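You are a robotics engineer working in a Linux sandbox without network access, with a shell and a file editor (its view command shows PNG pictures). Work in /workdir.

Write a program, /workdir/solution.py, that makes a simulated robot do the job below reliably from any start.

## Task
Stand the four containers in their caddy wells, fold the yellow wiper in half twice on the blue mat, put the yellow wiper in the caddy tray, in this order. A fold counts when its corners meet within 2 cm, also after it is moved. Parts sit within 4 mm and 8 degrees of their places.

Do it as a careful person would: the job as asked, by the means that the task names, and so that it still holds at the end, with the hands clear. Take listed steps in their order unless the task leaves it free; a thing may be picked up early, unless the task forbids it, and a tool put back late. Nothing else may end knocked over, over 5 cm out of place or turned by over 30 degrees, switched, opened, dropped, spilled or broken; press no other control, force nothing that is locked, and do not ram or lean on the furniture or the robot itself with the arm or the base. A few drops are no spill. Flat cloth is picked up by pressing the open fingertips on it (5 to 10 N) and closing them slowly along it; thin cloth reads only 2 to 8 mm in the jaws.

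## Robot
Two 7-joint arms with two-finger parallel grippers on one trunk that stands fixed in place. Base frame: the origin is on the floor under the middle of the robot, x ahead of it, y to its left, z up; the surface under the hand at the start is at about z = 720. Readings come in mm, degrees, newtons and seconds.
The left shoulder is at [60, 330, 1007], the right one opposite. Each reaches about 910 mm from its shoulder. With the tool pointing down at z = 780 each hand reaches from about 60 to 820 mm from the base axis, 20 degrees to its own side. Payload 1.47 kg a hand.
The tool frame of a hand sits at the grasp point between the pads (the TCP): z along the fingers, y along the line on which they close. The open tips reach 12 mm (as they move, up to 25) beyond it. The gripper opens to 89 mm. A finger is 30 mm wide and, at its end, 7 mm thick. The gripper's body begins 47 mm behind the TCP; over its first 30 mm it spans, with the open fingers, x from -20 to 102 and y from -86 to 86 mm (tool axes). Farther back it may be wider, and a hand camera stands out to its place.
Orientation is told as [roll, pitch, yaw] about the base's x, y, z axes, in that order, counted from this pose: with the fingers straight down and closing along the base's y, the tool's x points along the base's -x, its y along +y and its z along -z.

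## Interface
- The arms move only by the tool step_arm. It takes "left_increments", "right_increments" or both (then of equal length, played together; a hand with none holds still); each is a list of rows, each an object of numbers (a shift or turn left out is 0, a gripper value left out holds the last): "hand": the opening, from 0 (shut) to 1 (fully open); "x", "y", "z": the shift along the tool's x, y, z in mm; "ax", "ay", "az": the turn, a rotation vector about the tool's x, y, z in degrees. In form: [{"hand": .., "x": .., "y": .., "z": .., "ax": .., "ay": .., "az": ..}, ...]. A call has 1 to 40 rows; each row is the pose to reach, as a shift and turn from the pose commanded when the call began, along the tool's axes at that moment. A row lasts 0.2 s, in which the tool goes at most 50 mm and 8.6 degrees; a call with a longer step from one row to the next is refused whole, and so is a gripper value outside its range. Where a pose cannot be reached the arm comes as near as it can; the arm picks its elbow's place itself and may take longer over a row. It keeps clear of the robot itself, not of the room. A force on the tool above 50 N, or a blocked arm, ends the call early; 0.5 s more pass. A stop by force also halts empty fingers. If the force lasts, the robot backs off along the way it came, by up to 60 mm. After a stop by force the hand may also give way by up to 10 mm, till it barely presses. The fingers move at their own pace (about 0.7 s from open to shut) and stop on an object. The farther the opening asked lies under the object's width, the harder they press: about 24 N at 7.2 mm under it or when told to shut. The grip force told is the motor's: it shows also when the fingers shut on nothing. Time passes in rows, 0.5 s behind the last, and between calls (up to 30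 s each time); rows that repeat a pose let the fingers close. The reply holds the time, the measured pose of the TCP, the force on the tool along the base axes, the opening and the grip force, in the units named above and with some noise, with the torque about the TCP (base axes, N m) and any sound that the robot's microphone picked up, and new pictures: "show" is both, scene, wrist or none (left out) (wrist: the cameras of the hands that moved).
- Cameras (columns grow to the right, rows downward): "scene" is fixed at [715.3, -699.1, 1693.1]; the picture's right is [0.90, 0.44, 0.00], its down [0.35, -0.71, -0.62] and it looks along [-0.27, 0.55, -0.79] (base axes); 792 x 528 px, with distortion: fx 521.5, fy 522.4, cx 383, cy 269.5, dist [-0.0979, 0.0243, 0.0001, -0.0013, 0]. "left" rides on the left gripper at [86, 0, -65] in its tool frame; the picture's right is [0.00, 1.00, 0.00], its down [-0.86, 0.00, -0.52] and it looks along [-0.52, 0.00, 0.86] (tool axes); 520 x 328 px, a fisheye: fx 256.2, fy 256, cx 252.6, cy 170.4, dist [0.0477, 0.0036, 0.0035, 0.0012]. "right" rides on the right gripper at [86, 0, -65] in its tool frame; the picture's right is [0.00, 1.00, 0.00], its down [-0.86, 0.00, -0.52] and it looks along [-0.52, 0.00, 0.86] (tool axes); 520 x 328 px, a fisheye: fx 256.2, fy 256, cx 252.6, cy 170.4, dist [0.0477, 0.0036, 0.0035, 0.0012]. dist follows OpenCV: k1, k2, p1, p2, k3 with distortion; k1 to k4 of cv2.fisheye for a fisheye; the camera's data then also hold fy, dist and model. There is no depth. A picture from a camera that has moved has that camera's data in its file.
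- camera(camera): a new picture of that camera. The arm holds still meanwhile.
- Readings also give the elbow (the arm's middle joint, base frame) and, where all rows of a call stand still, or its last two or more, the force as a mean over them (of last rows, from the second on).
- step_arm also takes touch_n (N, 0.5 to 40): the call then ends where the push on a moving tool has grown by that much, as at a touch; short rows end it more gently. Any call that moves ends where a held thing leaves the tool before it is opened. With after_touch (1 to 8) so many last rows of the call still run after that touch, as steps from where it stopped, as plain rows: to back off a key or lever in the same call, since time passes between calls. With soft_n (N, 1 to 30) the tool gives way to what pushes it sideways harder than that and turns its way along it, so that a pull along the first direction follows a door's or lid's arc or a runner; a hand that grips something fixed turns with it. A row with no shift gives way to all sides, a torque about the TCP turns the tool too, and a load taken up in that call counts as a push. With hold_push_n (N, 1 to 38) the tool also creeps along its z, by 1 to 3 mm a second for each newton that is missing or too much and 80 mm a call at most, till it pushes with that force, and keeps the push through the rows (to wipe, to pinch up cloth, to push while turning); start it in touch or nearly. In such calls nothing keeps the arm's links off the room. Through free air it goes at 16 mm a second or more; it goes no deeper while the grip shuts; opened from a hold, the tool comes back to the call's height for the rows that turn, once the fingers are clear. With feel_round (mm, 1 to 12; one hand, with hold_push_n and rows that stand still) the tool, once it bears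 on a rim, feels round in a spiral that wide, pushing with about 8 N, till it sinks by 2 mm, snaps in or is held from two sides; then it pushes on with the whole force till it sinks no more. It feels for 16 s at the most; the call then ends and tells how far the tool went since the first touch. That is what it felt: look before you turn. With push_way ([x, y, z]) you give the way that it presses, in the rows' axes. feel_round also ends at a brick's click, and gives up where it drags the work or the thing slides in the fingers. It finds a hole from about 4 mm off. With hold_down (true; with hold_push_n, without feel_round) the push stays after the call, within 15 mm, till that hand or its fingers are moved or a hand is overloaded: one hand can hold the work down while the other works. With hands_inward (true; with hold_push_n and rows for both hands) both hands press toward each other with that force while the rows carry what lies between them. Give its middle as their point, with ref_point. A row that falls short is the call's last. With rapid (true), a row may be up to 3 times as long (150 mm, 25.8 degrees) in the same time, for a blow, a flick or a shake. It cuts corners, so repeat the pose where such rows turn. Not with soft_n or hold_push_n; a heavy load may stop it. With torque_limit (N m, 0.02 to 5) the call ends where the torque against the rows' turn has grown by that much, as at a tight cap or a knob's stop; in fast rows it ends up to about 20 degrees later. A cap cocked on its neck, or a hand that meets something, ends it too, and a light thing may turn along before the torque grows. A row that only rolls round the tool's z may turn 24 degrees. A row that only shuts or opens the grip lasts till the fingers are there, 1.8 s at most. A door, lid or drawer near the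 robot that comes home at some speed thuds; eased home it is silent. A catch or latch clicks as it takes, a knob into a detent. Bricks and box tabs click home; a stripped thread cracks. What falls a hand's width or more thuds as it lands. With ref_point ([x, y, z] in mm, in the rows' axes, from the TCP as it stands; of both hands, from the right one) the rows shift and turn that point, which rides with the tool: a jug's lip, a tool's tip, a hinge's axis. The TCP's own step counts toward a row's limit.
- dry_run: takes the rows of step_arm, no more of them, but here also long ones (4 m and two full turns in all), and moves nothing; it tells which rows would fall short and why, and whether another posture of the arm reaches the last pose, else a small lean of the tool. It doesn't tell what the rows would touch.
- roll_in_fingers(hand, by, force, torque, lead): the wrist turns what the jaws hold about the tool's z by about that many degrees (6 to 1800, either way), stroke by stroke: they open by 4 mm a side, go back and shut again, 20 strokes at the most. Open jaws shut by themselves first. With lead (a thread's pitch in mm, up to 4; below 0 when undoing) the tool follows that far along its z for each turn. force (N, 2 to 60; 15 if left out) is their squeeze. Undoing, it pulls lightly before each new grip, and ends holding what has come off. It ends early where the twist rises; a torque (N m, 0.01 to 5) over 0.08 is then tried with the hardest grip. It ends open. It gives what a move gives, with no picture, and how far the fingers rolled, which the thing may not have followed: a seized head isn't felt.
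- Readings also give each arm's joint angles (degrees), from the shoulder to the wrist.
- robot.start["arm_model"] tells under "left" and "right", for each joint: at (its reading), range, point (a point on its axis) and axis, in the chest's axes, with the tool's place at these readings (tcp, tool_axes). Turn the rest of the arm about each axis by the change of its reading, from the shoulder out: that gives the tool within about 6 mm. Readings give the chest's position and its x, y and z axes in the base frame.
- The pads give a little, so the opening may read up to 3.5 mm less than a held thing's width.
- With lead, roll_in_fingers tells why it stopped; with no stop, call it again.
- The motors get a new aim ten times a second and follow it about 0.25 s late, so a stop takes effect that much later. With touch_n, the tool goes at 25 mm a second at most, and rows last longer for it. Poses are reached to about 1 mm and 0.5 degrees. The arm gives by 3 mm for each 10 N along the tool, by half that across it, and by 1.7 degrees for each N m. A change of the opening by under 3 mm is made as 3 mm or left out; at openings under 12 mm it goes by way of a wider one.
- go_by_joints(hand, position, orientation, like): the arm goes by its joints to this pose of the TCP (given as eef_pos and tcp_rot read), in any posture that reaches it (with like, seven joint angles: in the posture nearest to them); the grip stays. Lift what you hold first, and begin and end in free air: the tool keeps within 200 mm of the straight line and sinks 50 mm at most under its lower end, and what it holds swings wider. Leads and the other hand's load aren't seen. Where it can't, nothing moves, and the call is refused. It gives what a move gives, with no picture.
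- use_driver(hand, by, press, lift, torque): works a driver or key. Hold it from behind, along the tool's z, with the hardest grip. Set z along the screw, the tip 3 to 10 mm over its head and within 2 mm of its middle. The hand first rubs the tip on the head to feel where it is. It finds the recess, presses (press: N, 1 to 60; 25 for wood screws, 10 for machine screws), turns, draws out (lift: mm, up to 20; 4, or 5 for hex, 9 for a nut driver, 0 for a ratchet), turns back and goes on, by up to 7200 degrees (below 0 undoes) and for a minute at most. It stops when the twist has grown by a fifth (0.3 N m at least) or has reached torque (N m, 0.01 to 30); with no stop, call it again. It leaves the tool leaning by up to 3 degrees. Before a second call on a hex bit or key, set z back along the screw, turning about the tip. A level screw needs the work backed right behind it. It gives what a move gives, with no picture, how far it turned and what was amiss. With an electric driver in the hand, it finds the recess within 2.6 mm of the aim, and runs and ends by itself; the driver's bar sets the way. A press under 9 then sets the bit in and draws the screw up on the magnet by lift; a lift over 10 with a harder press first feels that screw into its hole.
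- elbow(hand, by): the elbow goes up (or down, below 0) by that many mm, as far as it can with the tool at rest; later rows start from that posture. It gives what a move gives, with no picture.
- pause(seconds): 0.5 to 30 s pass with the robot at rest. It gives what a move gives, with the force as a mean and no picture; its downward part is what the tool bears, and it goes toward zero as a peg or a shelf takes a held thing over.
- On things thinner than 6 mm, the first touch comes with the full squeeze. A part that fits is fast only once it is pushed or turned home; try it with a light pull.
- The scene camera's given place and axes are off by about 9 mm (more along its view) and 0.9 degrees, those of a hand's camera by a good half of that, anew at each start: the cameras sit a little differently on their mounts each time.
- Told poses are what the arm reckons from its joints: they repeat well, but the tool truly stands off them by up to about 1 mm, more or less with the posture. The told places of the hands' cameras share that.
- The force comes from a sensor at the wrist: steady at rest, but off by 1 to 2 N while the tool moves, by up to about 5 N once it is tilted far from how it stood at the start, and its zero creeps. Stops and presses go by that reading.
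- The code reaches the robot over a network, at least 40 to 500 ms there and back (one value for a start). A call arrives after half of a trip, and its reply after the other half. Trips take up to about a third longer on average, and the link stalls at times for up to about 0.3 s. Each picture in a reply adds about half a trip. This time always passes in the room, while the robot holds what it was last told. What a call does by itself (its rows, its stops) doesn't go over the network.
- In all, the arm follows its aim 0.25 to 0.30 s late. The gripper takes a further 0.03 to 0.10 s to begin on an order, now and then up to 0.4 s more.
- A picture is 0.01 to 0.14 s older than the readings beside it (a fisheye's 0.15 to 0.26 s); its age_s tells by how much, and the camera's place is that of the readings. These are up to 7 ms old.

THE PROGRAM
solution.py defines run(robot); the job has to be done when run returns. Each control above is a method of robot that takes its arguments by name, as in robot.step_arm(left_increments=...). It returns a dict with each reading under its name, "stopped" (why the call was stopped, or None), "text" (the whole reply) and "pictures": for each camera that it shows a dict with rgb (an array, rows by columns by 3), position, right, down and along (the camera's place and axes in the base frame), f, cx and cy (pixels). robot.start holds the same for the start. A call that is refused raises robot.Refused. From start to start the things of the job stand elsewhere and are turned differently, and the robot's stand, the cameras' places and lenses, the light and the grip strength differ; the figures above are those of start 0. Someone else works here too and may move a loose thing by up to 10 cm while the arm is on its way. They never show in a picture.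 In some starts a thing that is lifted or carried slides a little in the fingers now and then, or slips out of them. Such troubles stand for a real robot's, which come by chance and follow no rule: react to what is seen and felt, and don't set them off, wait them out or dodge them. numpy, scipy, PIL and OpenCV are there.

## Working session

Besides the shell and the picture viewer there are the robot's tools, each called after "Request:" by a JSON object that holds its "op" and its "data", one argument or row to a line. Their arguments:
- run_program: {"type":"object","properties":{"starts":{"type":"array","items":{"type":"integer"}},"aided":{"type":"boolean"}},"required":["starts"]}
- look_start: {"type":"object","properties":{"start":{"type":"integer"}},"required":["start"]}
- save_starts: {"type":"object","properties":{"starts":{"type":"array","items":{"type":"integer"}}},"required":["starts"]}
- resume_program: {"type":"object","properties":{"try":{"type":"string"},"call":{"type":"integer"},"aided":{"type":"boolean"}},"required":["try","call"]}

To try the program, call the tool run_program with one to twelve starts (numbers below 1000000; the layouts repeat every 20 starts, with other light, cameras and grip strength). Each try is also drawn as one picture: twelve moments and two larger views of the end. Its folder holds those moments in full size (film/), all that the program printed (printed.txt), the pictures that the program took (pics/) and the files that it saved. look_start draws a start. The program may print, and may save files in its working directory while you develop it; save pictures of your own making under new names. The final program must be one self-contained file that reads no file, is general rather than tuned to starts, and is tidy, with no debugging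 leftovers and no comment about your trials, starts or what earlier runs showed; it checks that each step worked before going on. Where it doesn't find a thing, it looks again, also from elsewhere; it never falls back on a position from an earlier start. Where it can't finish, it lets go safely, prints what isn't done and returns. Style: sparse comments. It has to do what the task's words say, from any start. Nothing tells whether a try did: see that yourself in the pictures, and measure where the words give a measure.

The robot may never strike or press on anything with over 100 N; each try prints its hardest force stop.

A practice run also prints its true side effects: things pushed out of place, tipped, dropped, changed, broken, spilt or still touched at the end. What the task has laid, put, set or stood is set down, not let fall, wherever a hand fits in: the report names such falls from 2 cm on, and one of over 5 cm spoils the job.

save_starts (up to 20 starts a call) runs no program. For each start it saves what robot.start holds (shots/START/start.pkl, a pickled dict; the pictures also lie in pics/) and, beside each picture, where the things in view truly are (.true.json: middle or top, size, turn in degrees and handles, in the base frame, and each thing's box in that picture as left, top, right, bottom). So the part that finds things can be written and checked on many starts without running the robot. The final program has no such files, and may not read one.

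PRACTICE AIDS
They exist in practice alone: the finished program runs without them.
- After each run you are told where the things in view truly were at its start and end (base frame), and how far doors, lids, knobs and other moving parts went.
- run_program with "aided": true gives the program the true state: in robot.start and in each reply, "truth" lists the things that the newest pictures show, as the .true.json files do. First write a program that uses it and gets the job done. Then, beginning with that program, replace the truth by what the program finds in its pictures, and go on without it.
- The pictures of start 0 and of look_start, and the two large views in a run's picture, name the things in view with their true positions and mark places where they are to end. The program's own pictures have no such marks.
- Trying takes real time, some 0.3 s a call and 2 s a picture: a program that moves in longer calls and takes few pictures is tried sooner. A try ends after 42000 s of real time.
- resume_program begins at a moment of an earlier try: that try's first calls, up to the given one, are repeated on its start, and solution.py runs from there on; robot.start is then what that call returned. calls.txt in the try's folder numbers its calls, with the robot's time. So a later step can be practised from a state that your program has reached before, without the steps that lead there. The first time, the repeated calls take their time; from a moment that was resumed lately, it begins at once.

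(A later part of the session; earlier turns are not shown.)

```bash
cd /workdir; cat src/p1_base.py
```

```text
"""Stand four containers in their wells, fold the wiper twice and put it in the tray.

Lengths are in mm, angles in degrees, all in the base frame.
"""
import itertools
from collections import namedtuple
from contextlib import suppress

import cv2
import numpy as np
from scipy import ndimage
from scipy.optimize import least_squares
from scipy.spatial.transform import Rotation

HANDS = ("left", "right")
SIDE = {"left": 1, "right": -1}
OTHER = {"left": "right", "right": "left"}
SHOULDER = {"left": np.array([60.0, 330.0, 1007.0]), "right": np.array([60.0, -330.0, 1007.0])}
ARM_SPAN, WRIST_BACK, WRIST_SIDE = 649.0, 247.0, 76.0
CAMERA_MOUNT = np.array([86.0, 0.0, -65.0])
JAW_SPAN, FINGERTIP = 89.0, 24.0
MAT_Z, MAT_DEPTH = 720.0, 410.0
VIEW_PITCH = 19.0

# A tool pose: yaw 0 has the camera on the robot's side, pitch tips the fingers toward the camera, roll sideways.
Pose = namedtuple("Pose", "x y z yaw pitch roll", defaults=(0.0, 0.0))


class Trouble(Exception):
    """A step did not work and may be tried again."""


def heading(angle):
    return np.array([np.cos(np.radians(angle)), np.sin(np.radians(angle))])


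def bearing(v):
    return np.degrees(np.arctan2(v[1], v[0]))


def wrap(angle, period=360.0):
    return (angle + period / 2) % period - period / 2


def norm(v):
    return np.linalg.norm(v, axis=-1)


def unit(v):
    return v / max(norm(v), 1e-9)


def lift(xy, z):
    xy = np.asarray(xy, float)
    return np.concatenate([xy, np.broadcast_to(z, xy.shape[:-1])[..., None]], -1)


def tool_axes(yaw, pitch=0.0, roll=0.0):
    return Rotation.from_euler("xyz", [roll, pitch, yaw], degrees=True).as_matrix() @ np.diag([-1.0, 1.0, -1.0])


def turn_of(step):
    """At most how far the tool turns in a step from one pose to another."""
    return np.hypot(np.abs(step[..., 3]) + np.abs(step[..., 5]), step[..., 4])


def azimuth(hand, xy):
    return bearing(np.asarray(xy[:2]) - SHOULDER[hand][:2])


def wrist_turn(hand, pose):
    """Turn of the last joint from its middle, which has the camera pointing away from the shoulder."""
    return wrap(pose.yaw - azimuth(hand, pose) - 180)


def wound(hand, pose):
    """The pose, its yaw counted the way round that keeps the wrist off its stops."""
    return pose._replace(yaw=azimuth(hand, pose) + 180 + wrist_turn(hand, pose))


def arm_span(hand, pose):
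    """The distance from the shoulder to the wrist."""
    along = tool_axes(*pose[3:])[:, 2]
    q = np.array(pose[:3]) - WRIST_BACK * along - SHOULDER[hand]
    return np.hypot(q @ along, norm(q - (q @ along) * along) - WRIST_SIDE)


def reach_margin(hand, pose):
    return min(ARM_SPAN - arm_span(hand, pose), arm_span(hand, pose) - 170)


def reachable(hand, pose, margin=12.0, turn=155.0):
    return reach_margin(hand, pose) > margin and abs(wrist_turn(hand, pose)) < turn


def fingertips(pose):
    return pose[:3] + FINGERTIP * tool_axes(*pose[3:])[:, 2]


def tilted(pose, tilt):
    """The pose, tilted about the fingertips so that they point this way (degrees along x and y)."""
    axes = Rotation.from_rotvec([tilt[1], -tilt[0], 0], degrees=True).as_matrix() @ tool_axes(*pose[3:])
    roll, pitch, yaw = Rotation.from_matrix(axes * [-1, 1, -1]).as_euler("xyz", degrees=True)
    return Pose(*(fingertips(pose) - FINGERTIP * axes[:, 2]), pose.yaw + wrap(yaw - pose.yaw), pitch, roll)


def over_mat(xy, height, yaw):
    """The upright pose that has the fingertips this high over the mat."""
    return Pose(xy[0], xy[1], MAT_Z + FINGERTIP + height, yaw)


def within_reach(hand, pose, least_span=205.0):
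    """The pose, tilted as far as the arm needs to reach it."""
    for tilt in np.arange(0, 36, 1.0) * np.sign(arm_span(hand, pose) - ARM_SPAN / 2):
        found = tilted(pose, tilt * heading(azimuth(hand, pose)))
        if least_span < arm_span(hand, found) < ARM_SPAN - 15:
            break
    return found


def view_pose(xy, height, yaw, pitch=VIEW_PITCH):
    """The pose that puts the hand's camera this high over a point of the mat."""
    return Pose(*(lift(xy, MAT_Z + height) - tool_axes(yaw, pitch) @ CAMERA_MOUNT), yaw, pitch)


class View:
    """A fisheye picture with its camera; `mount` corrects the camera's told place and axes."""

    def __init__(self, picture, mount=np.zeros(6)):
        self.picture = picture
        self.rgb = np.asarray(picture["rgb"], np.float32)
        self.remount(mount)

    def remount(self, mount):
        told = np.array([self.picture[k] for k in ("right", "down", "along")], float).T
        self.origin = np.array(self.picture["position"], float) + told @ mount[:3]
        self.axes = told @ Rotation.from_rotvec(mount[3:], degrees=True).as_matrix()

    def _radius(self, t):
        k, s = self.picture["dist"], t * t
        return t * (1 + s * (k[0] + s * (k[1] + s * (k[2] + s * k[3]))))

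    def project(self, points):
        c, q = self.picture, (np.asarray(points, float) - self.origin) @ self.axes
        r = np.maximum(np.hypot(q[..., 0], q[..., 1]), 1e-9)
        scale = self._radius(np.arctan2(r, q[..., 2])) / r
        return q[..., :2] * scale[..., None] * [c["f"], c["fy"]] + [c["cx"], c["cy"]]

    def rays(self, pixels):
        c = self.picture
        q = (np.asarray(pixels, float) - [c["cx"], c["cy"]]) / [c["f"], c["fy"]]
        r = np.maximum(norm(q), 1e-9)
        grid = np.linspace(0, 1.5, 600)
        t = np.interp(r, self._radius(grid), grid)
        return lift(q * (np.sin(t) / r)[..., None], np.cos(t)) @ self.axes.T

    def on_plane(self, pixels, z):
        d = self.rays(pixels)
        return self.origin[:2] + d[..., :2] * ((z - self.origin[2]) / np.minimum(d[..., 2], -1e-3))[..., None]

    def sees(self, points, border):
        uv = self.project(points)
        return np.all((uv > border) & (uv < np.array(self.rgb.shape[1::-1]) - border), -1)

    def sample(self, image, points):
        """The image's values at these points of the room, zero outside the picture."""
        uv = self.project(points)
        count = uv.size // 2
        padded = np.zeros((-(-count // 512) * 512, 2), np.float32)
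        padded[:count] = uv.reshape(-1, 2)
        out = cv2.remap(image, padded.reshape(-1, 512, 2), None, cv2.INTER_LINEAR)
        return out.reshape((-1,) + image.shape[2:])[:count].reshape(uv.shape[:-1] + image.shape[2:])


class Arms:
    """Straight moves in the base frame, for one hand or both."""

    def __init__(self, robot):
        self.robot = robot
        self.state = robot.start

    def read(self, hand, name):
        return np.array(self.state[f"{hand}_{name}"], float)

    def frame(self, hand):
        roll, pitch, yaw = self.read(hand, "tcp_rot")
        return self.read(hand, "eef_pos"), tool_axes(yaw, pitch, roll)

    def pose(self, hand):
        """The measured pose, its yaw counted the way that the wrist is wound."""
        position, (roll, pitch, yaw) = self.read(hand, "eef_pos"), self.read(hand, "tcp_rot")
        wound = azimuth(hand, position) + 180 + SIDE[hand] * self.read(hand, "joint angles")[6]
        return Pose(*position, wound + wrap(yaw - wound), pitch, roll)

    def width(self, hand):
        return float(self.read(hand, "grip_width"))

    def rows(self, hand, poses, opening=None):
        position, axes = self.frame(hand)
        rows = []
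        for pose in poses:
            shift = axes.T @ (np.array(pose[:3]) - position)
            turn = Rotation.from_matrix(axes.T @ tool_axes(*pose[3:])).as_rotvec(degrees=True)
            rows.append(dict(zip(("x", "y", "z", "ax", "ay", "az"), map(float, [*shift, *turn]))))
            if opening is not None:
                rows[-1]["hand"] = float(np.clip(opening / JAW_SPAN, 0, 1))
        return rows

    def send(self, rows, **options):
        try:
            self.state = self.robot.step_arm(**{f"{h}_increments": r for h, r in rows.items()}, **options)
        except self.robot.Refused as refusal:
            raise Trouble(f"a move was refused ({refusal})") from refusal
        short(self)  #D
        return self.state["stopped"]

    def play(self, tracks, opening=None, **options):
        """Pass through these poses, one a row, with rows put in where a step is too long."""
        paths = np.array([[self.pose(h), *track] for h, track in tracks.items()])
        paths[..., 3] = np.unwrap(paths[..., 3], period=360)
        steps = np.diff(paths, axis=1)
        parts = 1 + np.maximum(norm(steps[..., :3]) / 49.5, turn_of(steps) / 8.4).max(0).astype(int)
        paths = paths[:, :1] + np.cumsum(np.repeat(steps / parts[:, None], parts, 1), 1)
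        for first in range(0, paths.shape[1], 40):
            stopped = self.send({h: self.rows(h, p[first:first + 40], opening) for h, p in zip(tracks, paths)}, **options)
            if stopped:
                return stopped
        return None

    def move(self, goals, speed=200.0, opening=None, rest=0, **options):
        """Go straight to the goals."""
        legs, steps = {}, 1
        for hand, goal in goals.items():
            legs[hand] = start, end = np.array([self.pose(hand), wound(hand, goal)])
            steps = max(steps, norm(end[:3] - start[:3]) / (0.2 * speed), turn_of(end - start) / 8)
        shares = np.r_[np.linspace(0, 1, int(np.ceil(steps)) + 1)[1:], np.ones(rest)]
        return self.play({h: [Pose(*(a + (b - a) * s)) for s in shares] for h, (a, b) in legs.items()},
                         opening, **options)

    def go(self, goals, **options):
        stopped = self.move(goals, **options)
        short = [h for h, goal in goals.items() if norm(self.read(h, "eef_pos") - goal[:3]) > 8]
        if stopped or short:
            raise Trouble(f"a move ended early ({stopped or 'out of reach'})")

    def rise(self, hands, z, **options):
        low = {h: self.pose(h)._replace(z=z) for h in hands if self.pose(h).z < z - 2}
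        low = {h: pose if reach_margin(h, pose) > 8 else within_reach(h, pose) for h, pose in low.items()}
        if low:
            self.move(low, **options)

    def grip(self, hands, opening):
        return self.send({h: [{"hand": float(np.clip(opening / JAW_SPAN, 0, 1))}] for h in hands})

    def feel_down(self, hand, z, force=4.0, speed=12.0):
        """Lower the hand to z or to a touch; tells whether it touched."""
        return bool(self.move({hand: self.pose(hand)._replace(z=z)}, speed=speed, touch_n=force))

    def raise_elbows(self, hands=HANDS):
        """Straight moves let the elbows sink sideways, where they meet the trunk or the other arm."""
        for hand in hands:
            aside = (self.read(hand, "elbow") - SHOULDER[hand])[:2] @ heading(azimuth(hand, self.pose(hand)) + 90)
            if abs(aside) > 60:
                before = np.r_[self.pose(hand), self.state["t"]]  #D
                with suppress(self.robot.Refused):
                    self.state = self.robot.elbow(hand=hand, by=250)
                note("  elbow", hand, round(aside), round((self.read(hand, "elbow") - SHOULDER[hand])[:2] @ heading(azimuth(hand, self.pose(hand)) + 90)), np.r_[self.pose(hand), self.state["t"]] - before)  #D

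    def park(self, hands):
        """Bring the hands to their own sides, with the elbows up."""
        homes = {h: Pose(380.0, 550.0 if h == "left" else -480.0, 1020.0, 180.0) for h in hands}
        away = [h for h in hands if norm(self.read(h, "eef_pos") - homes[h][:3]) > 10]
        self.rise(away, 930.0)
        if away:
            self.move({h: homes[h] for h in away}, speed=240)
        for hand in away:
            if abs(self.read(hand, "joint angles")[2]) > 35 or norm(self.read(hand, "eef_pos") - homes[hand][:3]) > 10:
                like = [-SIDE[hand] * azimuth(hand, homes[hand]), -20, 0, 125, 0, 75, 0]
                with suppress(self.robot.Refused):
                    self.state = self.robot.go_by_joints(hand=hand, position=list(homes[hand][:3]),
                                                         orientation=[0, 0, 180], like=[float(a) for a in like])
```

```bash
cd /workdir; cat src/p2_vision.py
```

```text
# ---------------------------------------------------------------- seeing

MAT_COLOUR = np.array([85.0, 125.0, 170.0], np.float32)
UP = np.array([0.0, 0.0, 1.0])

# bands and lid: (height, radius, colour) on the side and on top; well: its place from the tray's middle.
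Container = namedtuple("Container", "name radius height grasp bands lid well rim_radius")
VIAL = Container("lens fluid vial", 11.5, 88, 81, ((16, 11.5, "warm"), (42, 11.5, "white"), (79, 11, "orange")),
                 (88, 11, "orange"), (139.5, 20.0), 13.7)
SWABS = Container("swab canister", 16.5, 106, 86, ((25, 15.7, "white"), (48, 15.7, "white"), (98, 16.5, "green")),
                  (106, 16.3, "green"), (139.5, -95.8), 18.0)
DUSTER = Container("duster can", 20.5, 125, 92,
                   ((20, 20.5, "red"), (52, 20.5, "white"), (93, 20.5, "red"), (116, 17.5, "dark")),
                   (125, 17.5, "grey"), (139.5, -35.9), 22.9)
RINSE = Container("rinse bottle", 25.5, 140, 96, ((18, 25.5, "white"), (85, 25.5, "white"), (110, 12.6, "blue")),
                  (117, 12.6, "blue"), (139.5, 81.7), 28.1)
CONTAINERS = (VIAL, SWABS, DUSTER, RINSE)
WELL_TOP, TRAY_TOP, CADDY_FLOOR = 754.0, 741.3, 724.0
TRAY_HALF = np.array([101.4, 115.7])


def plane_grid(centre, half, step):
    """Points of a top view whose rows run along x and whose columns run along y."""
    hx, hy = np.broadcast_to(half, 2)
    xs, ys = np.arange(-hx, hx + 1e-6, step), np.arange(-hy, hy + 1e-6, step)
    return np.stack(np.meshgrid(xs, ys, indexing="ij"), -1) + centre


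def turned(points, angle):
    return np.asarray(points) @ np.array([heading(angle), heading(angle + 90)])


def peak_offsets(profiles, offsets):
    """Place and height of each profile's peak, between the samples."""
    best = np.clip(profiles.argmax(1), 1, len(offsets) - 2)
    a, b, c = (profiles[np.arange(len(best)), best + k] for k in (-1, 0, 1))
    shift = np.clip((a - c) / np.minimum(2 * (a - 2 * b + c), -1e-9), -1, 1)
    return offsets[best] + shift * (offsets[1] - offsets[0]), b


def blueness(view):
    r, b = view.rgb[..., 0], view.rgb[..., 2]
    return cv2.GaussianBlur((b - r) / (b + r + 20), (0, 0), 1.0)


def mat_colour(view):
    blue = blueness(view) > 0.17
    return np.median(view.rgb[blue], axis=0) if blue.sum() > 2000 else MAT_COLOUR


def colour_maps(view):
    """Which pixels have which colour, judged against the mat's own."""
    gain = MAT_COLOUR / mat_colour(view)
    gain = gain.mean() * (gain / gain.mean()) ** 0.7
    hsv = cv2.cvtColor(cv2.GaussianBlur(view.rgb * gain / 255, (0, 0), 0.7).astype(np.float32), cv2.COLOR_RGB2HSV)
    hue, sat, value = wrap(hsv[..., 0] - 150) + 150, hsv[..., 1], hsv[..., 2]
    mat_hue = cv2.cvtColor((mat_colour(view) * gain / 255).astype(np.float32)[None, None], cv2.COLOR_RGB2HSV)[0, 0, 0]
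    maps = {"red": (hue < 11) & (sat > 0.35),
            "orange": (hue > 9) & (hue < np.where(view.rgb[..., 0] > 250, 44, 37)) & (sat > 0.26) & (value > 0.25),
            "warm": (hue < 37) & (sat > 0.15) | (value < 0.25),
            "green": (hue > 95) & (hue < 175) & (sat > 0.27) & (value > 0.15),
            "blue": (hue < 255) & ((hue > 205) & (sat > 0.63) | (hue > mat_hue + 8) & (sat > 0.25)),
            "white": (sat < 0.33) & (value > 0.36),
            "grey": (sat < 0.3) & (value < 0.8),
            "dark": (sat < 0.45) & (value < 0.42),
            "yellow": (hue > 39) & (hue < 75) & (sat > 0.42) & (value > 0.15)}
    return {name: cv2.GaussianBlur(m.astype(np.float32), (0, 0), 1.0) for name, m in maps.items()}


def mat_edge_pixels(view, middle, turn, search):
    """Pixels on the mat's near and far edge, each with the sign of its side."""
    colour = mat_colour(view)
    chroma = cv2.GaussianBlur((view.rgb[..., 2] - view.rgb[..., 0]) / (colour[2] - colour[0]), (0, 0), 0.8)
    offsets = np.arange(-search, search + 0.1, 0.5)
    pixels, sides = [np.zeros((0, 2))], [np.zeros(0)]
    for side in (-1, 1):
        out = side * heading(turn)
        line = [middle, 0] + out * MAT_DEPTH / 2 + np.arange(-800, 800, 8)[:, None] * heading(turn + 90)
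        line = line[view.sees(lift(line, MAT_Z), 14) & (norm(line - view.origin[:2]) < 1.7 * (view.origin[2] - MAT_Z))]
        if not len(line):
            continue
        across = lift(line[:, None] + offsets[:, None] * out, MAT_Z)
        where, _ = peak_offsets(-ndimage.gaussian_filter1d(view.sample(chroma, across), 3, order=1), offsets)
        edge = line + where[:, None] * out
        inner, outer = (view.sample(chroma, lift(edge + d * out, MAT_Z)) for d in (-7, 7))
        good = (inner > 0.55) & (np.abs(outer) < 0.4 * inner) & (np.abs(where) < search - 1)
        pixels.append(view.project(lift(edge[good], MAT_Z)))
        sides.append(np.full(good.sum(), side))
    return np.concatenate(pixels), np.concatenate(sides)


def find_mat(views):
    """The x of the mat's middle, roughly."""
    grid = plane_grid([550, 0], (450, 600), 3.0)
    steps = 0
    for view in views:
        blue = view.sample(np.where(blueness(view) > 0.15, 2, 1).astype(np.float32), lift(grid, MAT_Z))
        steps = steps + ((blue[4:] - blue[:-4]) * (blue[4:] * blue[:-4] > 0.9)).sum(1)
    span = int(round(MAT_DEPTH / 3))
    score = ndimage.gaussian_filter1d(steps[:-span] - steps[span:], 2)
    return grid[score.argmax() + 2, 0, 0] + MAT_DEPTH / 2


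def caddy_rims(caddy):
    """Points on the rims of the wells and the tray, with their normals; caddy is the tray's x, y and turn."""
    ring, along = heading(np.arange(0, 360, 12)).T, np.linspace(-0.85, 0.85, 20)
    points = [lift(c.well + ring * c.rim_radius, WELL_TOP) for c in CONTAINERS]
    normals = [ring] * len(CONTAINERS)
    for out in heading(np.arange(0, 360, 90)).T:
        points.append(lift((out + along[:, None] * out[::-1]) * TRAY_HALF, TRAY_TOP))
        normals.append(np.tile(out, (len(along), 1)))
    points = np.concatenate(points)
    return lift(turned(points[:, :2], caddy[2]) + caddy[:2], points[:, 2]), turned(np.concatenate(normals), caddy[2])


def rim_pixels(view, caddy, search):
    """Which of the rim points show as a bright line nearby, and at which pixels."""
    points, normals = caddy_rims(caddy)
    offsets = np.arange(-search - 3, search + 3.1, 0.25)
    across = points[:, None] + offsets[:, None] * lift(normals, 0)[:, None]
    profiles = view.sample(np.log(view.rgb[..., 0] + 5), across)
    ridge = -ndimage.gaussian_filter1d(profiles, 5, order=2)
    where, strength = peak_offsets(ridge[:, 10:-10], offsets[10:-10])
    found = points + where[:, None] * lift(normals, 0)
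    good = ((strength > 0.001) & (np.abs(where) < search) & view.sees(points, 8)
            & (np.abs(view.sample(blueness(view), found)) < 0.16) & (profiles.min(1) > 3.3))
    return good, view.project(found)


def rim_errors(view, caddy, good, pixels):
    points, normals = caddy_rims(caddy)
    return ((view.on_plane(pixels, points[:, 2]) - points[:, :2]) * normals).sum(1)[good]


def fit_caddy(views, caddy, searches=(4, 2.5)):
    """The caddy's pose near a guess, and the share of its rims that lie where that pose has them."""
    for search in searches:
        seen = [(v, *rim_pixels(v, caddy, search)) for v in views]
        start = np.array(caddy, float)

        def errors(p):
            return np.concatenate([(p - start) / 10] + [rim_errors(v, p, good, uv) for v, good, uv in seen])

        caddy = least_squares(errors, start, loss="soft_l1", f_scale=0.5).x
    return caddy, np.sum(np.abs(errors(caddy)[3:]) < 1.2) / len(views) / len(seen[0][1])


def find_caddy(view, centre, half):
    """Search for the pattern of the rims around a point; gives the best pose and its share of rims."""
    grid, size = plane_grid(centre, np.add(half, 190), 2.0), 95
    grey = np.log(view.rgb[..., 0] + 5)
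    ridges = []
    for z in (WELL_TOP, TRAY_TOP):
        top = view.sample(grey, lift(grid, z))
        ridge = np.clip(top - cv2.medianBlur(top, 5), 0, 0.1)
        ridges.append(cv2.GaussianBlur(ridge * (view.sample(blueness(view), lift(grid, z)) < 0.16), (0, 0), 1.0))
    guesses = []
    for turn in np.arange(-30, 31, 2.5):
        points, _ = caddy_rims(np.array([0, 0, turn]))
        score = 0
        for ridge, z in zip(ridges, (WELL_TOP, TRAY_TOP)):
            pattern = np.zeros((2 * size + 1,) * 2, np.float32)
            cells = np.clip(np.round(points[points[:, 2] == z, :2] / 2).astype(int) + size, 0, 2 * size)
            pattern[cells[:, 0], cells[:, 1]] = 1
            score = score + cv2.matchTemplate(ridge, pattern, cv2.TM_CCORR)
        i, j = np.unravel_index(score.argmax(), score.shape)
        guesses.append((score.max(), *grid[i + size, j + size], turn))
    return max((fit_caddy([view], np.array(g[1:])) for g in sorted(guesses)[-3:]), key=lambda fit: fit[1])


def calibrate(views, middle, caddy):
    """Fit both camera mounts so that the mat's edges and the caddy's rims agree in all views."""
    guess = np.r_[np.zeros(12), middle, 0.0, caddy]
    spread = np.tile([4.0, 4.0, 5.0, 0.5, 0.5, 0.5], 2)
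    mount = {"left": slice(0, 6), "right": slice(6, 12)}
    for search, rim_search in ((22, 0), (9, 0), (5, 4), (5, 2.5)):
        edges = [(v, h, *mat_edge_pixels(v, guess[12], guess[13], search)) for h in HANDS for v in views[h]]
        if rim_search == 4:
            guess[14:] = find_caddy(views["right"][0], guess[14:16], 20)[0]
        rims = [(v, *rim_pixels(v, guess[14:], rim_search)) for v in views["right"] if rim_search]

        def errors(p):
            parts = [p[:12] / spread, (p[14:] - caddy) / 50]
            for view, hand, pixels, sides in edges:
                view.remount(p[mount[hand]])
                points = view.on_plane(pixels, MAT_Z)
                weight = 250 / norm(lift(points, MAT_Z) - view.origin)
                parts.append(((points - [p[12], 0]) @ heading(p[13]) - sides * MAT_DEPTH / 2) * weight)
            return np.concatenate(parts + [rim_errors(v, p[14:], good, uv) for v, good, uv in rims])

        guess = least_squares(errors, guess, loss="soft_l1", f_scale=0.7).x
        left_over = errors(guess)[15:]
    if len(left_over) < 300 or np.median(np.abs(left_over)) > 1.0:
        raise Trouble("the mat's edges and the caddy's rims are not clear")
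    return {h: guess[mount[h]] for h in HANDS}, guess[12], guess[14:]


def facing(view, feet, axis):
    """For containers on these feet: unit vectors across the axis, toward the camera and sideways, and the distance."""
    toward = view.origin - feet
    toward = toward - (toward @ axis)[:, None] * axis
    distance = np.maximum(norm(toward), 1e-3)
    toward = toward / distance[:, None]
    return toward[:, None], np.cross(axis, toward)[:, None], distance[:, None]


def colour_score(view, maps, container, feet, axis=UP):
    """How well the colours at each place are those of the container, from 0 to 1."""
    toward, sideways, distance = facing(view, feet, axis)
    around = np.radians([-45.0, 0.0, 45.0])[:, None]
    total = weight = 0
    for height, radius, colour in container.bands:
        points = (feet[:, None] + (height + 5 * around) * axis
                  + radius * (np.cos(around) * toward + np.sin(around) * sideways))
        open_to_view = np.clip((distance[:, 0] - radius) / (0.25 * norm(view.origin - points[:, 1])), 0.05, 1)
        share = open_to_view * (1 if colour in ("white", "warm", "dark") else 2)
        total, weight = total + share * view.sample(maps[colour], points).mean(1), weight + share
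    if axis[2] > 0.5:
        height, radius, colour = container.lid
        around = np.radians([0.0, 90.0, 180.0, 270.0])[:, None]
        points = feet[:, None] + height * axis + 0.7 * radius * (np.cos(around) * toward + np.sin(around) * sideways)
        share = 0.5 if colour == "grey" else 1.2
        total, weight = total + share * view.sample(maps[colour], points).mean(1), weight + share
    return total / weight


def outline_score(view, container, feet, axis=UP):
    """How sharply the picture changes across the outline that the container would have at each place."""
    toward, sideways, distance = facing(view, feet, axis)
    gap = 1.2 * norm(view.origin - feet.mean(0) - 60 * axis) / view.picture["f"]
    points, steps = [], []
    radius = container.bands[0][1]
    cosine = np.clip(radius / distance, 0, 1)[..., None]
    for side, height in itertools.product((-1, 1), np.linspace(8, 0.62 * container.height, 12)):
        out = cosine * toward + side * np.sqrt(1 - cosine ** 2) * sideways
        points.append(feet[:, None] + height * axis + radius * out)
        steps.append(out * gap)
    around = np.radians(np.arange(0, 360, 15))[:, None]
    out = np.cos(around) * toward + np.sin(around) * sideways
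    points.append(feet[:, None] + container.lid[0] * axis + container.lid[1] * out)
    steps.append(out * gap)
    points, steps = np.concatenate(points, 1), np.concatenate(steps, 1)
    image = cv2.GaussianBlur(np.log(view.rgb + 15), (0, 0), 0.8)
    change = norm(view.sample(image, points + steps) - view.sample(image, points - steps))
    return np.sqrt(change * view.sees(points, 4)).mean(1)


def best_point(grid, score):
    i, j = np.unravel_index(score.argmax(), score.shape)
    return np.array([peak_offsets(score[None, :, j], grid[:, j, 0])[0][0],
                     peak_offsets(score[None, i, :], grid[i, :, 1])[0][0]])


def find_upright(views, container, centre, half, z=MAT_Z):
    """Where the container stands, and how well its colours fit in the best view."""
    maps = [colour_maps(v) for v in views]
    grid = plane_grid(centre, half, 4.0)
    feet = lift(grid, z).reshape(-1, 3)
    score = sum(colour_score(v, m, container, feet) ** 3 for v, m in zip(views, maps))
    spot = best_point(grid, ndimage.gaussian_filter(score.reshape(grid.shape[:2]), 0.8))
    for half, step in ((8, 1.0), (1.5, 0.5)):
        grid = plane_grid(spot, half, step)
        feet = lift(grid, z).reshape(-1, 3)
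        fits = [colour_score(v, m, container, feet) for v, m in zip(views, maps)]
        score = sum(outline_score(v, container, feet) * (fit.max() > 0.5) + 0.15 * fit for v, fit in zip(views, fits))
        spot = best_point(grid, score.reshape(grid.shape[:2]))
    return spot, max(colour_score(v, m, container, lift([spot], z))[0] for v, m in zip(views, maps))


def find_lying(views, container, centre, half, z=MAT_Z):
    """The middle and heading (foot to top) of a container that lies on its side, and how well its colours fit."""
    maps = [colour_maps(v) for v in views]

    def search(grid, angles, outline):
        best = (-1.0,)
        for angle in angles:
            axis = lift(heading(angle), 0)
            feet = lift(grid, z + container.radius).reshape(-1, 3) - axis * container.height / 2
            fits = [colour_score(v, m, container, feet, axis) for v, m in zip(views, maps)]
            score = sum(fit ** 3 + (2 * outline_score(v, container, feet, axis) if outline else 0)
                        for v, fit in zip(views, fits))
            k = score.argmax()
            best = max(best, (score[k], *grid.reshape(-1, 2)[k], angle, max(fit[k] for fit in fits)))
        return np.array(best[1:3]), best[3], best[4]

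    middle, angle, _ = search(plane_grid(centre, half, 8.0), np.arange(0, 360, 12), False)
    middle, angle, _ = search(plane_grid(middle, 12, 2.0), angle + np.arange(-15, 16, 3), True)
    if container is VIAL:
        # Its glass has the hue of its cap, but is darker.
        ends = lift(middle + np.outer([-34, 34], heading(angle)), z + container.radius)
        foot, top = views[0].sample(cv2.GaussianBlur(views[0].rgb[..., 0] - views[0].rgb[..., 2], (0, 0), 2), ends)
        angle = (angle + 180 * (foot > top)) % 360
    return search(plane_grid(middle, 8, 1.0), angle + np.arange(-2, 2.1), True)


# ---------------------------------------------------------------- seeing the wiper

CLOTH = 296.0
Corner = namedtuple("Corner", "tip legs quality")


def is_cloth(view, points):
    """A mask of the points of a grid at which the wiper's yellow shows."""
    r, g, b = cv2.split(view.sample(view.rgb, points))
    warm = np.minimum(r, g)
    mask = ((warm - b) / (warm + b + 20) > 0.2) & (g > 0.68 * r)
    return cv2.morphologyEx(mask.astype(np.uint8), cv2.MORPH_OPEN, np.ones((3, 3), np.uint8))


class Outline:
    """The wiper's outline on the mat, as points 1 mm apart that run counterclockwise."""

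    def __init__(self, view, centre, near_edge, z=MAT_Z + 2):
        grid = plane_grid(centre, (260, 420), 1.0)
        mask = is_cloth(view, lift(grid, z)) & (grid[..., 0] > near_edge - 25)
        contours = cv2.findContours(mask, cv2.RETR_EXTERNAL, cv2.CHAIN_APPROX_NONE)[0]
        contour = max(contours, key=cv2.contourArea, default=None)
        if contour is None or cv2.contourArea(contour) < 1500:
            raise Trouble("the wiper is not in view")
        self.origin = grid[0, 0]
        self.shade = cv2.GaussianBlur(np.log(view.sample(view.rgb[..., :2].min(-1), lift(grid, z)) + 10), (0, 0), 1.5)
        self.mask = cv2.drawContours(np.zeros_like(mask), [contour], 0, 1, -1)
        self.middle, self.depth = grid[self.mask > 0].mean(0), ndimage.distance_transform_edt(self.mask)
        line = ndimage.gaussian_filter1d(contour[:, 0, ::-1].astype(float), 1.5, axis=0, mode="wrap") + self.origin
        if cv2.contourArea(line.astype(np.float32), True) < 0:
            line = line[::-1]
        length = np.r_[0, np.cumsum(norm(np.diff(line, axis=0)))]
        self.points = np.stack([np.interp(np.arange(length[-1]), length, c) for c in line.T], -1)
        self.whole = view.sees(lift(self.points, z), 3).all()

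    def at(self, image, points):
        return ndimage.map_coordinates(image, np.moveaxis(points - self.origin, -1, 0), order=1)

    def corners(self):
        """Tips of the outline, rated by how much they look like a bare corner of the cloth."""
        points, count = self.points, len(self.points)
        ahead, behind = np.roll(points, -22, 0) - points, np.roll(points, 22, 0) - points
        opening = (bearing(behind.T) - bearing(ahead.T)) % 360
        found = []
        for i in np.flatnonzero((opening == ndimage.minimum_filter1d(opening, 31, mode="wrap")) & (opening < 135)):
            legs, anchors, bent = [], [], 0
            for way in (1, -1):
                leg = points[(i + way * np.arange(6, 36)) % count]
                _, spread, axes = np.linalg.svd(leg - leg.mean(0), full_matrices=False)
                legs.append(axes[0] * np.sign(axes[0] @ (leg[-1] - leg[0])))
                anchors.append(leg.mean(0))
                bent = max(bent, spread[1] / np.sqrt(len(leg)))
            legs = np.array(legs)
            angle = (bearing(legs[1]) - bearing(legs[0])) % 360
            if not 25 < angle < 150:
                continue
            tip = anchors[0] + legs[0] * np.linalg.solve((legs * [[1], [-1]]).T, anchors[1] - anchors[0])[0]
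            blunt = norm(tip - points[i])
            patch = self.at(self.shade, tip + plane_grid([22, 22], 16, 2.0) @ legs)
            flaws = np.array([(angle - 90) / 22, bent / 1.2, max(blunt - 2.5, 0) / 4, patch.std() / 0.12])
            found.append(Corner(tip if blunt < 8 else points[i], legs, 1 / (1 + flaws @ flaws)))
        return sorted(found, key=lambda corner: -corner.quality)

    def tips(self, direction):
        """The outermost tips on either side, of corners that point this way."""
        return self.points[(self.points @ heading(direction + np.array([-30, 30]))).argmax(0)]

    def rectangle(self):
        """The middle, turn (within 45 degrees) and size of the rectangle that the outline's straight parts lie on."""
        points = self.points
        normals = bearing((np.roll(points, -8, 0) - np.roll(points, 8, 0)).T) - 90
        turn = np.degrees(np.angle(np.exp(4j * np.radians(normals)).sum())) / 4
        for width in (6.0, 3.0, 2.0):
            weights = np.exp(-(wrap(normals - turn, 90) / width) ** 2) + 1e-9
            turn += np.average(wrap(normals - turn, 90), weights=weights)
        local = turned(points - self.middle, -turn)
        middle = self.middle + turned((np.percentile(local, 8, 0) + np.percentile(local, 92, 0)) / 2, turn)
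        reach = np.array([np.median(self.extent(middle, turn + a, np.linspace(-50, 50, 11))) for a in (0, 90, 180, 270)])
        note("  rect", middle, turn, reach[:2] + reach[2:])  #D
        return middle + turned((reach[:2] - reach[2:]) / 2, turn), turn, reach[:2] + reach[2:]

    def extent(self, start, direction, offsets):
        """How far the wiper reaches in a direction, along lines at these offsets to its left."""
        steps = np.arange(0, 330, 0.5)
        lines = start + np.asarray(offsets)[:, None, None] * heading(direction + 90) + steps[:, None] * heading(direction)
        inside = self.at(self.mask.astype(np.float32), lines) > 0.5
        return np.where(inside.any(1), steps[-1] - steps[inside[:, ::-1].argmax(1)], 0)
```

```bash
cd /workdir; sed -n 1,290p src/p3_bench.py
```

```text
# ---------------------------------------------------------------- the bench

TRAVEL_Z = 900.0
CONTAINER_TRIES = 9


def hand_boxes(opening, load=None):
    """The hand and its load as boxes in the tool frame (lower and upper corners, y mirrored)."""
    gap = opening / 2
    boxes = [[(-15, gap, -12), (15, gap + 12, 25)], [(-17, gap, -47), (17, gap + 34, -12)],
             [(-20, 0, -150), (20, 86, -47)], [(20, 0, -110), (102, 35, -47)], [(-55, 0, -260), (50, 50, -58)]]
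    if load:
        boxes.append([(-0.85 * load.radius, 0, -20), (0.85 * load.radius, load.radius, load.grasp)])
    return np.array(boxes, float)


def container_points(container, foot, axis=UP):
    """Points all over a container."""
    side = unit(np.cross(axis, [0.0, 1.0, 0.0] if axis[2] > 0.5 else UP))
    ring = heading(np.arange(0, 360, 36)).T @ np.array([side, np.cross(axis, side)])
    body = 90 if container is RINSE else container.height
    rings = [(h, container.radius) for h in np.linspace(10, body, 5)] + [(container.height, 2.0), container.lid[:2]]
    return np.concatenate([foot + h * axis + r * ring for h, r in rings])


class Bench:
    """What is known of the work place, and the looks that tell it."""

    def __init__(self, robot):
        self.robot = robot
        self.arms = Arms(robot)
        self.mounts = {h: np.zeros(6) for h in HANDS}
        self.middle = None
        self.caddy = None
        self.standing = {}
        self.lying = {}
        self.seated = set()
        self.heap = np.zeros((0, 2))

    def look(self, hand):
        reply = self.robot.camera(camera=hand)
        keep(hand, reply, self.mounts[hand])  #D
        return View(reply["pictures"][hand], self.mounts[hand])

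    def look_from(self, poses, rise=True):
        if rise:
            self.arms.rise(poses, TRAVEL_Z)
        self.arms.move(poses, rest=2, opening=JAW_SPAN, speed=240)
        return {hand: self.look(hand) for hand in poses}

    def well(self, container):
        return self.caddy[:2] + turned(container.well, self.caddy[2])

    def survey(self, shift):
        """Calibrate the hand cameras and find the mat, the caddy and the things on the mat."""
        self.arms.park(HANDS)
        middle = 470 + shift
        for _ in range(2):
            over = middle
            first = self.look_from({h: view_pose([over + 50, 320 * SIDE[h]], 380, 180) for h in HANDS})
            middle = find_mat(first.values())
            if abs(middle - over) < 55:
                break
        caddy, share = find_caddy(first["right"], [middle - 40, -320], (120, 220))
        if share < 0.4:
            raise Trouble("the caddy was not found")
        views = {h: [first[h]] for h in HANDS}
        for yaw in (90, 270):
            side = heading(yaw)
            seen = self.look_from({"left": view_pose([middle - 20, 300] - 40 * side, 340, yaw),
                                   "right": view_pose(caddy[:2] + [70, 0] - 25 * side, 260, yaw, 15)})
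            for hand in HANDS:
                views[hand].append(seen[hand])
        self.mounts, self.middle, self.caddy = calibrate(views, middle, caddy)
        note("survey", self.mounts, self.middle, self.caddy)  #D
        self.note_containers(views["left"] + views["right"][:1], CONTAINERS, [self.middle, 250], (215, 450))
        self.note_heap([views["left"][0], views["right"][0]])

    def note_containers(self, views, containers, centre, half, least=0.6):
        found = []
        for container in containers:
            spot, fit = find_upright(views, container, centre, half)
            note("  see", container.name, spot, round(fit, 2), off(container, spot))  #D
            if fit > least:
                self.standing[container] = spot
                self.lying.pop(container, None)
                found.append(container)
        return found

    def note_lying(self, view, container, centre, half, least=0.75):
        middle, angle, fit = find_lying([view], container, centre, half)
        note("  lying?", container.name, middle, angle, round(fit, 2), off(container, middle))  #D
        if fit > least:
            self.lying[container] = middle, angle
        return fit > least

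    def note_heap(self, views):
        grid = plane_grid([self.middle, 0], (230, 450), 12.0)
        covered = sum(v.sample(colour_maps(v)["yellow"], lift(grid, MAT_Z + 15)) for v in views) > 0.6
        self.heap = grid[ndimage.binary_opening(covered, np.ones((2, 2)))]

    def obstacles(self, but=None):
        """Points on everything that stands on the mat."""
        found = [lift(self.heap, MAT_Z + 53), caddy_rims(self.caddy)[0]]
        found += [container_points(c, lift(spot, MAT_Z)) for c, spot in self.standing.items() if c is not but]
        found += [container_points(c, lift(self.well(c), CADDY_FLOOR)) for c in self.seated if c is not but]
        for container, (middle, angle) in self.lying.items():
            if container is not but:
                foot = lift(middle - heading(angle) * container.height / 2, self.ground(middle) + container.radius)
                found.append(container_points(container, foot, lift(heading(angle), 0)))
        return np.concatenate(found)

    def in_tray(self, spot, margin=0.0):
        return np.all(np.abs(turned(spot - self.caddy[:2], -self.caddy[2])) < TRAY_HALF - margin, -1)

    def ground(self, spot):
        return CADDY_FLOOR if self.in_tray(spot) else MAT_Z

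    def clearance(self, poses, opening, obstacles, load=None):
        """The gap that the hand keeps at each pose; a gap along the tool counts threefold."""
        poses = np.array(poses, float)
        axes = Rotation.from_euler("xyz", poses[:, :2:-1], degrees=True).as_matrix() * [-1, 1, -1]
        near = obstacles[norm(obstacles[:, None, :2] - poses[::4, :2]).min(1) < 260]
        local = (near - poses[:, None, :3]) @ axes
        local[..., 1] = np.abs(local[..., 1])
        least = np.full(len(poses), 100.0)
        for low, high in hand_boxes(opening, load):
            least = np.minimum(least, norm((local - np.clip(local, low, high)) * [1, 1, 3]).min(1, initial=100))
            corners = np.array(list(itertools.product((low[0], high[0]), (-high[1], high[1]), (low[2], high[2]))))
            corners = corners @ axes.transpose(0, 2, 1) + poses[:, None, :3]
            least = np.minimum(least, (self.far_limit(corners[..., 2]) - corners[..., 0]).min(1))
        return least

    def far_limit(self, z):
        """What stands behind the mat leans away from it."""
        return self.middle + MAT_DEPTH / 2 + 8 + 0.33 * (z - MAT_Z)

    def on_mat(self, spot, margin):
        return np.abs(spot[..., 0] - self.middle) < MAT_DEPTH / 2 - margin


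class Containers:
    """Stands the containers in their wells; what only the left hand reaches is first set down for the right."""

    def __init__(self, bench):
        self.bench, self.arms = bench, bench.arms
        self.gripped = None
        self.tries = dict.fromkeys(CONTAINERS, 0)
        self.lost = {c for c in CONTAINERS if c not in bench.standing}

    @staticmethod
    def opening(container):
        return min(2 * container.radius + 24, JAW_SPAN)

    def best_grasp(self, hand, container, spot, prefer):
        """The pose and clearance of the best grasp at a spot, or None where the hand does not reach."""
        poses = [Pose(*spot, MAT_Z + container.grasp, yaw) for yaw in np.arange(0, 360, 10.0)]
        poses = [p for p in poses if reachable(hand, p, turn=140) and reachable(hand, p._replace(z=TRAVEL_Z))]
        if not poses:
            return None
        gaps = self.bench.clearance(poses, self.opening(container), self.bench.obstacles(container))
        best = np.argmax(np.minimum(gaps, 22) - 0.02 * np.abs(wrap(np.array([p.yaw for p in poses]) - prefer)))
        return poses[best], gaps[best]

    def choose_hand(self, container):
        """The right hand where it has a good grasp, else the hand with the better one."""
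        spot = self.bench.standing[container]
        grasps = {h: self.best_grasp(h, container, spot, 270 if h == "right" else 180) for h in HANDS}
        options = [(min(g[1], 10) + (h == "right"), h) for h, g in grasps.items() if g]
        return max(options, default=(-100, "left"))

    def urgency(self, container):
        """Those that can be grasped come first, and of them the ones that stand in the way of the others."""
        ease = 5.5
        if container in self.bench.standing:
            ease = min(self.choose_hand(container)[0], 6) - self.bench.standing[container][1] / 2000
        return ease - self.tries[container] // 2

    def view_of(self, spot, yaw):
        """A view from beside a spot, by a hand that gets there."""
        options = [(h, view_pose(spot - 80 * heading(a), 330, a)) for a in (yaw, 180, 240, 120) for h in HANDS]
        hand, pose = max(options, key=lambda o: min(reach_margin(*o), 30, 150 - abs(wrist_turn(*o))) + 5 * (o[1].yaw == yaw)
                         + SIDE[o[0]] * spot[1] / 1000)
        self.arms.park([OTHER[hand]])
        return self.bench.look_from({hand: within_reach(hand, pose)})[hand]

    def search(self, container):
        """Look for a container from more and more places, and from nearer by at whatever resembles it."""
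        bench = self.bench
        last = bench.standing.pop(container, bench.lying.pop(container, [(0, 300)])[0])
        yaws = np.roll([180, 250, 110], self.tries[container] // 2)
        for yaw, y in itertools.product(yaws, sorted((300, 60, -300, 500, -150), key=lambda y: abs(y - last[1]))):
            view = self.view_of(np.array([bench.middle - 40, y]), yaw)
            if self.is_seated(view, container):
                bench.seated.add(container)
                return
            first = find_upright([view], container, [bench.middle + 30, y], (250, 400))
            spot, fit = max(first, find_lying([view], container, [bench.middle + 30, y], (240, 330))[::2], key=lambda f: f[1])
            if fit > 0.5:
                view = self.view_of(spot, 235 if yaw == 180 else 180)
                foot, fit = find_upright([view], container, spot, 110)
                views_agree = fit + first[1] > 1.35 and norm(foot - first[0]) < 12
                if (not views_agree and bench.note_lying(view, container, spot, 110, max(0.75, fit + 0.1))
                        or bench.note_containers([view], [container], spot, 110)):
                    return
        raise Trouble(f"the {container.name} was not found")

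    def is_seated(self, view, container):
        well = self.bench.well(container)
        spot, fit = find_upright([view], container._replace(bands=container.bands[1:]), well, 12, CADDY_FLOOR)
        note("  seated?", container.name, spot - well, round(fit, 2))  #D
        return fit > 0.6 and norm(spot - well) < 9

    def aim(self, hand, container):
        """Bring the open hand over the container, looking again on the way; gives the grasp."""
        bench, arms = self.bench, self.arms
        arms.park([OTHER[hand]])
        arms.rise([hand], TRAVEL_Z)
        for _ in range(4):
            known = bench.standing[container]
            prefer = (270 if hand == "right" else 180) + (0, -60, 40, -110)[self.tries[container] % 4]
            plan = self.best_grasp(hand, container, known, prefer)
            if not plan:
                break
            grasp = plan[0]
            arms.rise([hand], TRAVEL_Z)
            arms.go({hand: grasp._replace(z=TRAVEL_Z)}, opening=JAW_SPAN, rest=2, speed=240)
            view = bench.look(hand)
            for other, spot in list(bench.standing.items()):
                if other is not container and norm(spot - known) < 220:
                    bench.note_containers([view], [other], spot, 110, least=0.85)
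            spot, fit = find_upright([view], container, known, 120)
            note("  over", container.name, spot, round(fit, 2), off(container, spot))  #D
            if fit < (0.35 if norm(spot - known) < 8 else 0.6):
                break
            bench.standing[container] = spot
            if norm(spot - known) > 12:
                continue
            grasp = grasp._replace(x=spot[0], y=spot[1])
            gap = bench.clearance([grasp], self.opening(container), bench.obstacles(container))[0]
            if gap < min(4, plan[1] - 3):
                continue
            arms.go({hand: grasp._replace(z=MAT_Z + container.height + 30)}, opening=self.opening(container), rest=2)
            near = bench.look(hand)
            spot, fit = find_upright([near], container, grasp[:2], 16)
            note("  near", container.name, spot, round(fit, 2), off(container, spot), "yaw", grasp.yaw, "gap", gap)  #D
            if norm(spot - grasp[:2]) < (8 if fit > 0.6 else 4) and fit > 0.35:
                bench.standing[container] = spot
                return grasp._replace(x=spot[0], y=spot[1])
        raise Trouble(f"the {container.name} is not where it was seen")

    def holds(self, hand, container):
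        return abs(self.arms.width(hand) - 2 * container.radius + 2) < 4.5

    def bands(self, hand, container):
        """The colours down the near side of the held container, 1 mm apart."""
        position, axes = self.arms.frame(hand)
        ring = container.radius * heading(np.arange(-30, 31, 10)).T
        depths = np.arange(container.height) + container.grasp - container.height
        view = self.bench.look(hand)
        return np.log(view.sample(view.rgb, position + np.array([lift(ring, d) for d in depths]) @ axes.T).mean(1) + 15)

    def sag(self, hand, container):
        """How far the container has slid down in the fingers since they took it."""
        now, count = self.bands(hand, container), container.height - 50
        changes = [now[shift:shift + count] - self.gripped[:count] for shift in range(46)]
        sag = np.argmin([np.abs(change - change.mean(0)).mean() for change in changes])
        note("  sag", sag)  #D
        return sag

    def pick(self, hand, container):
        grasp = self.aim(hand, container)
        self.arms.go({hand: grasp._replace(z=self.arms.pose(hand).z)})
        if self.arms.move({hand: grasp}, speed=25, touch_n=5):
            raise Trouble(f"the hand met something over the {container.name}")
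        self.arms.grip([hand], 2 * container.radius - 9)
        note("  grip", hand, self.arms.width(hand), self.arms.read(hand, "gripper_force"), self.arms.read(hand, "force"))  #D
        if not self.holds(hand, container):
            raise Trouble(f"the {container.name} is not in the fingers")
        self.gripped = self.bands(hand, container)

    def route(self, hand, container, goal, heights):
        """The lowest and shortest clear way to a pose over the goal, as poses to pass."""
        start, obstacles = self.arms.pose(hand), self.bench.obstacles(container)
        yaws = np.array([start.yaw, wound(hand, goal).yaw])
        ends = np.array([start[:2], goal[:2]])
        vias = plane_grid([self.bench.middle, ends[:, 1].mean()], (180, 300), 30.0).reshape(-1, 2)
        vias = np.vstack([ends.mean(0), vias[np.argsort(norm(vias - ends[0]) + norm(vias - ends[1]))[:120]]])
```

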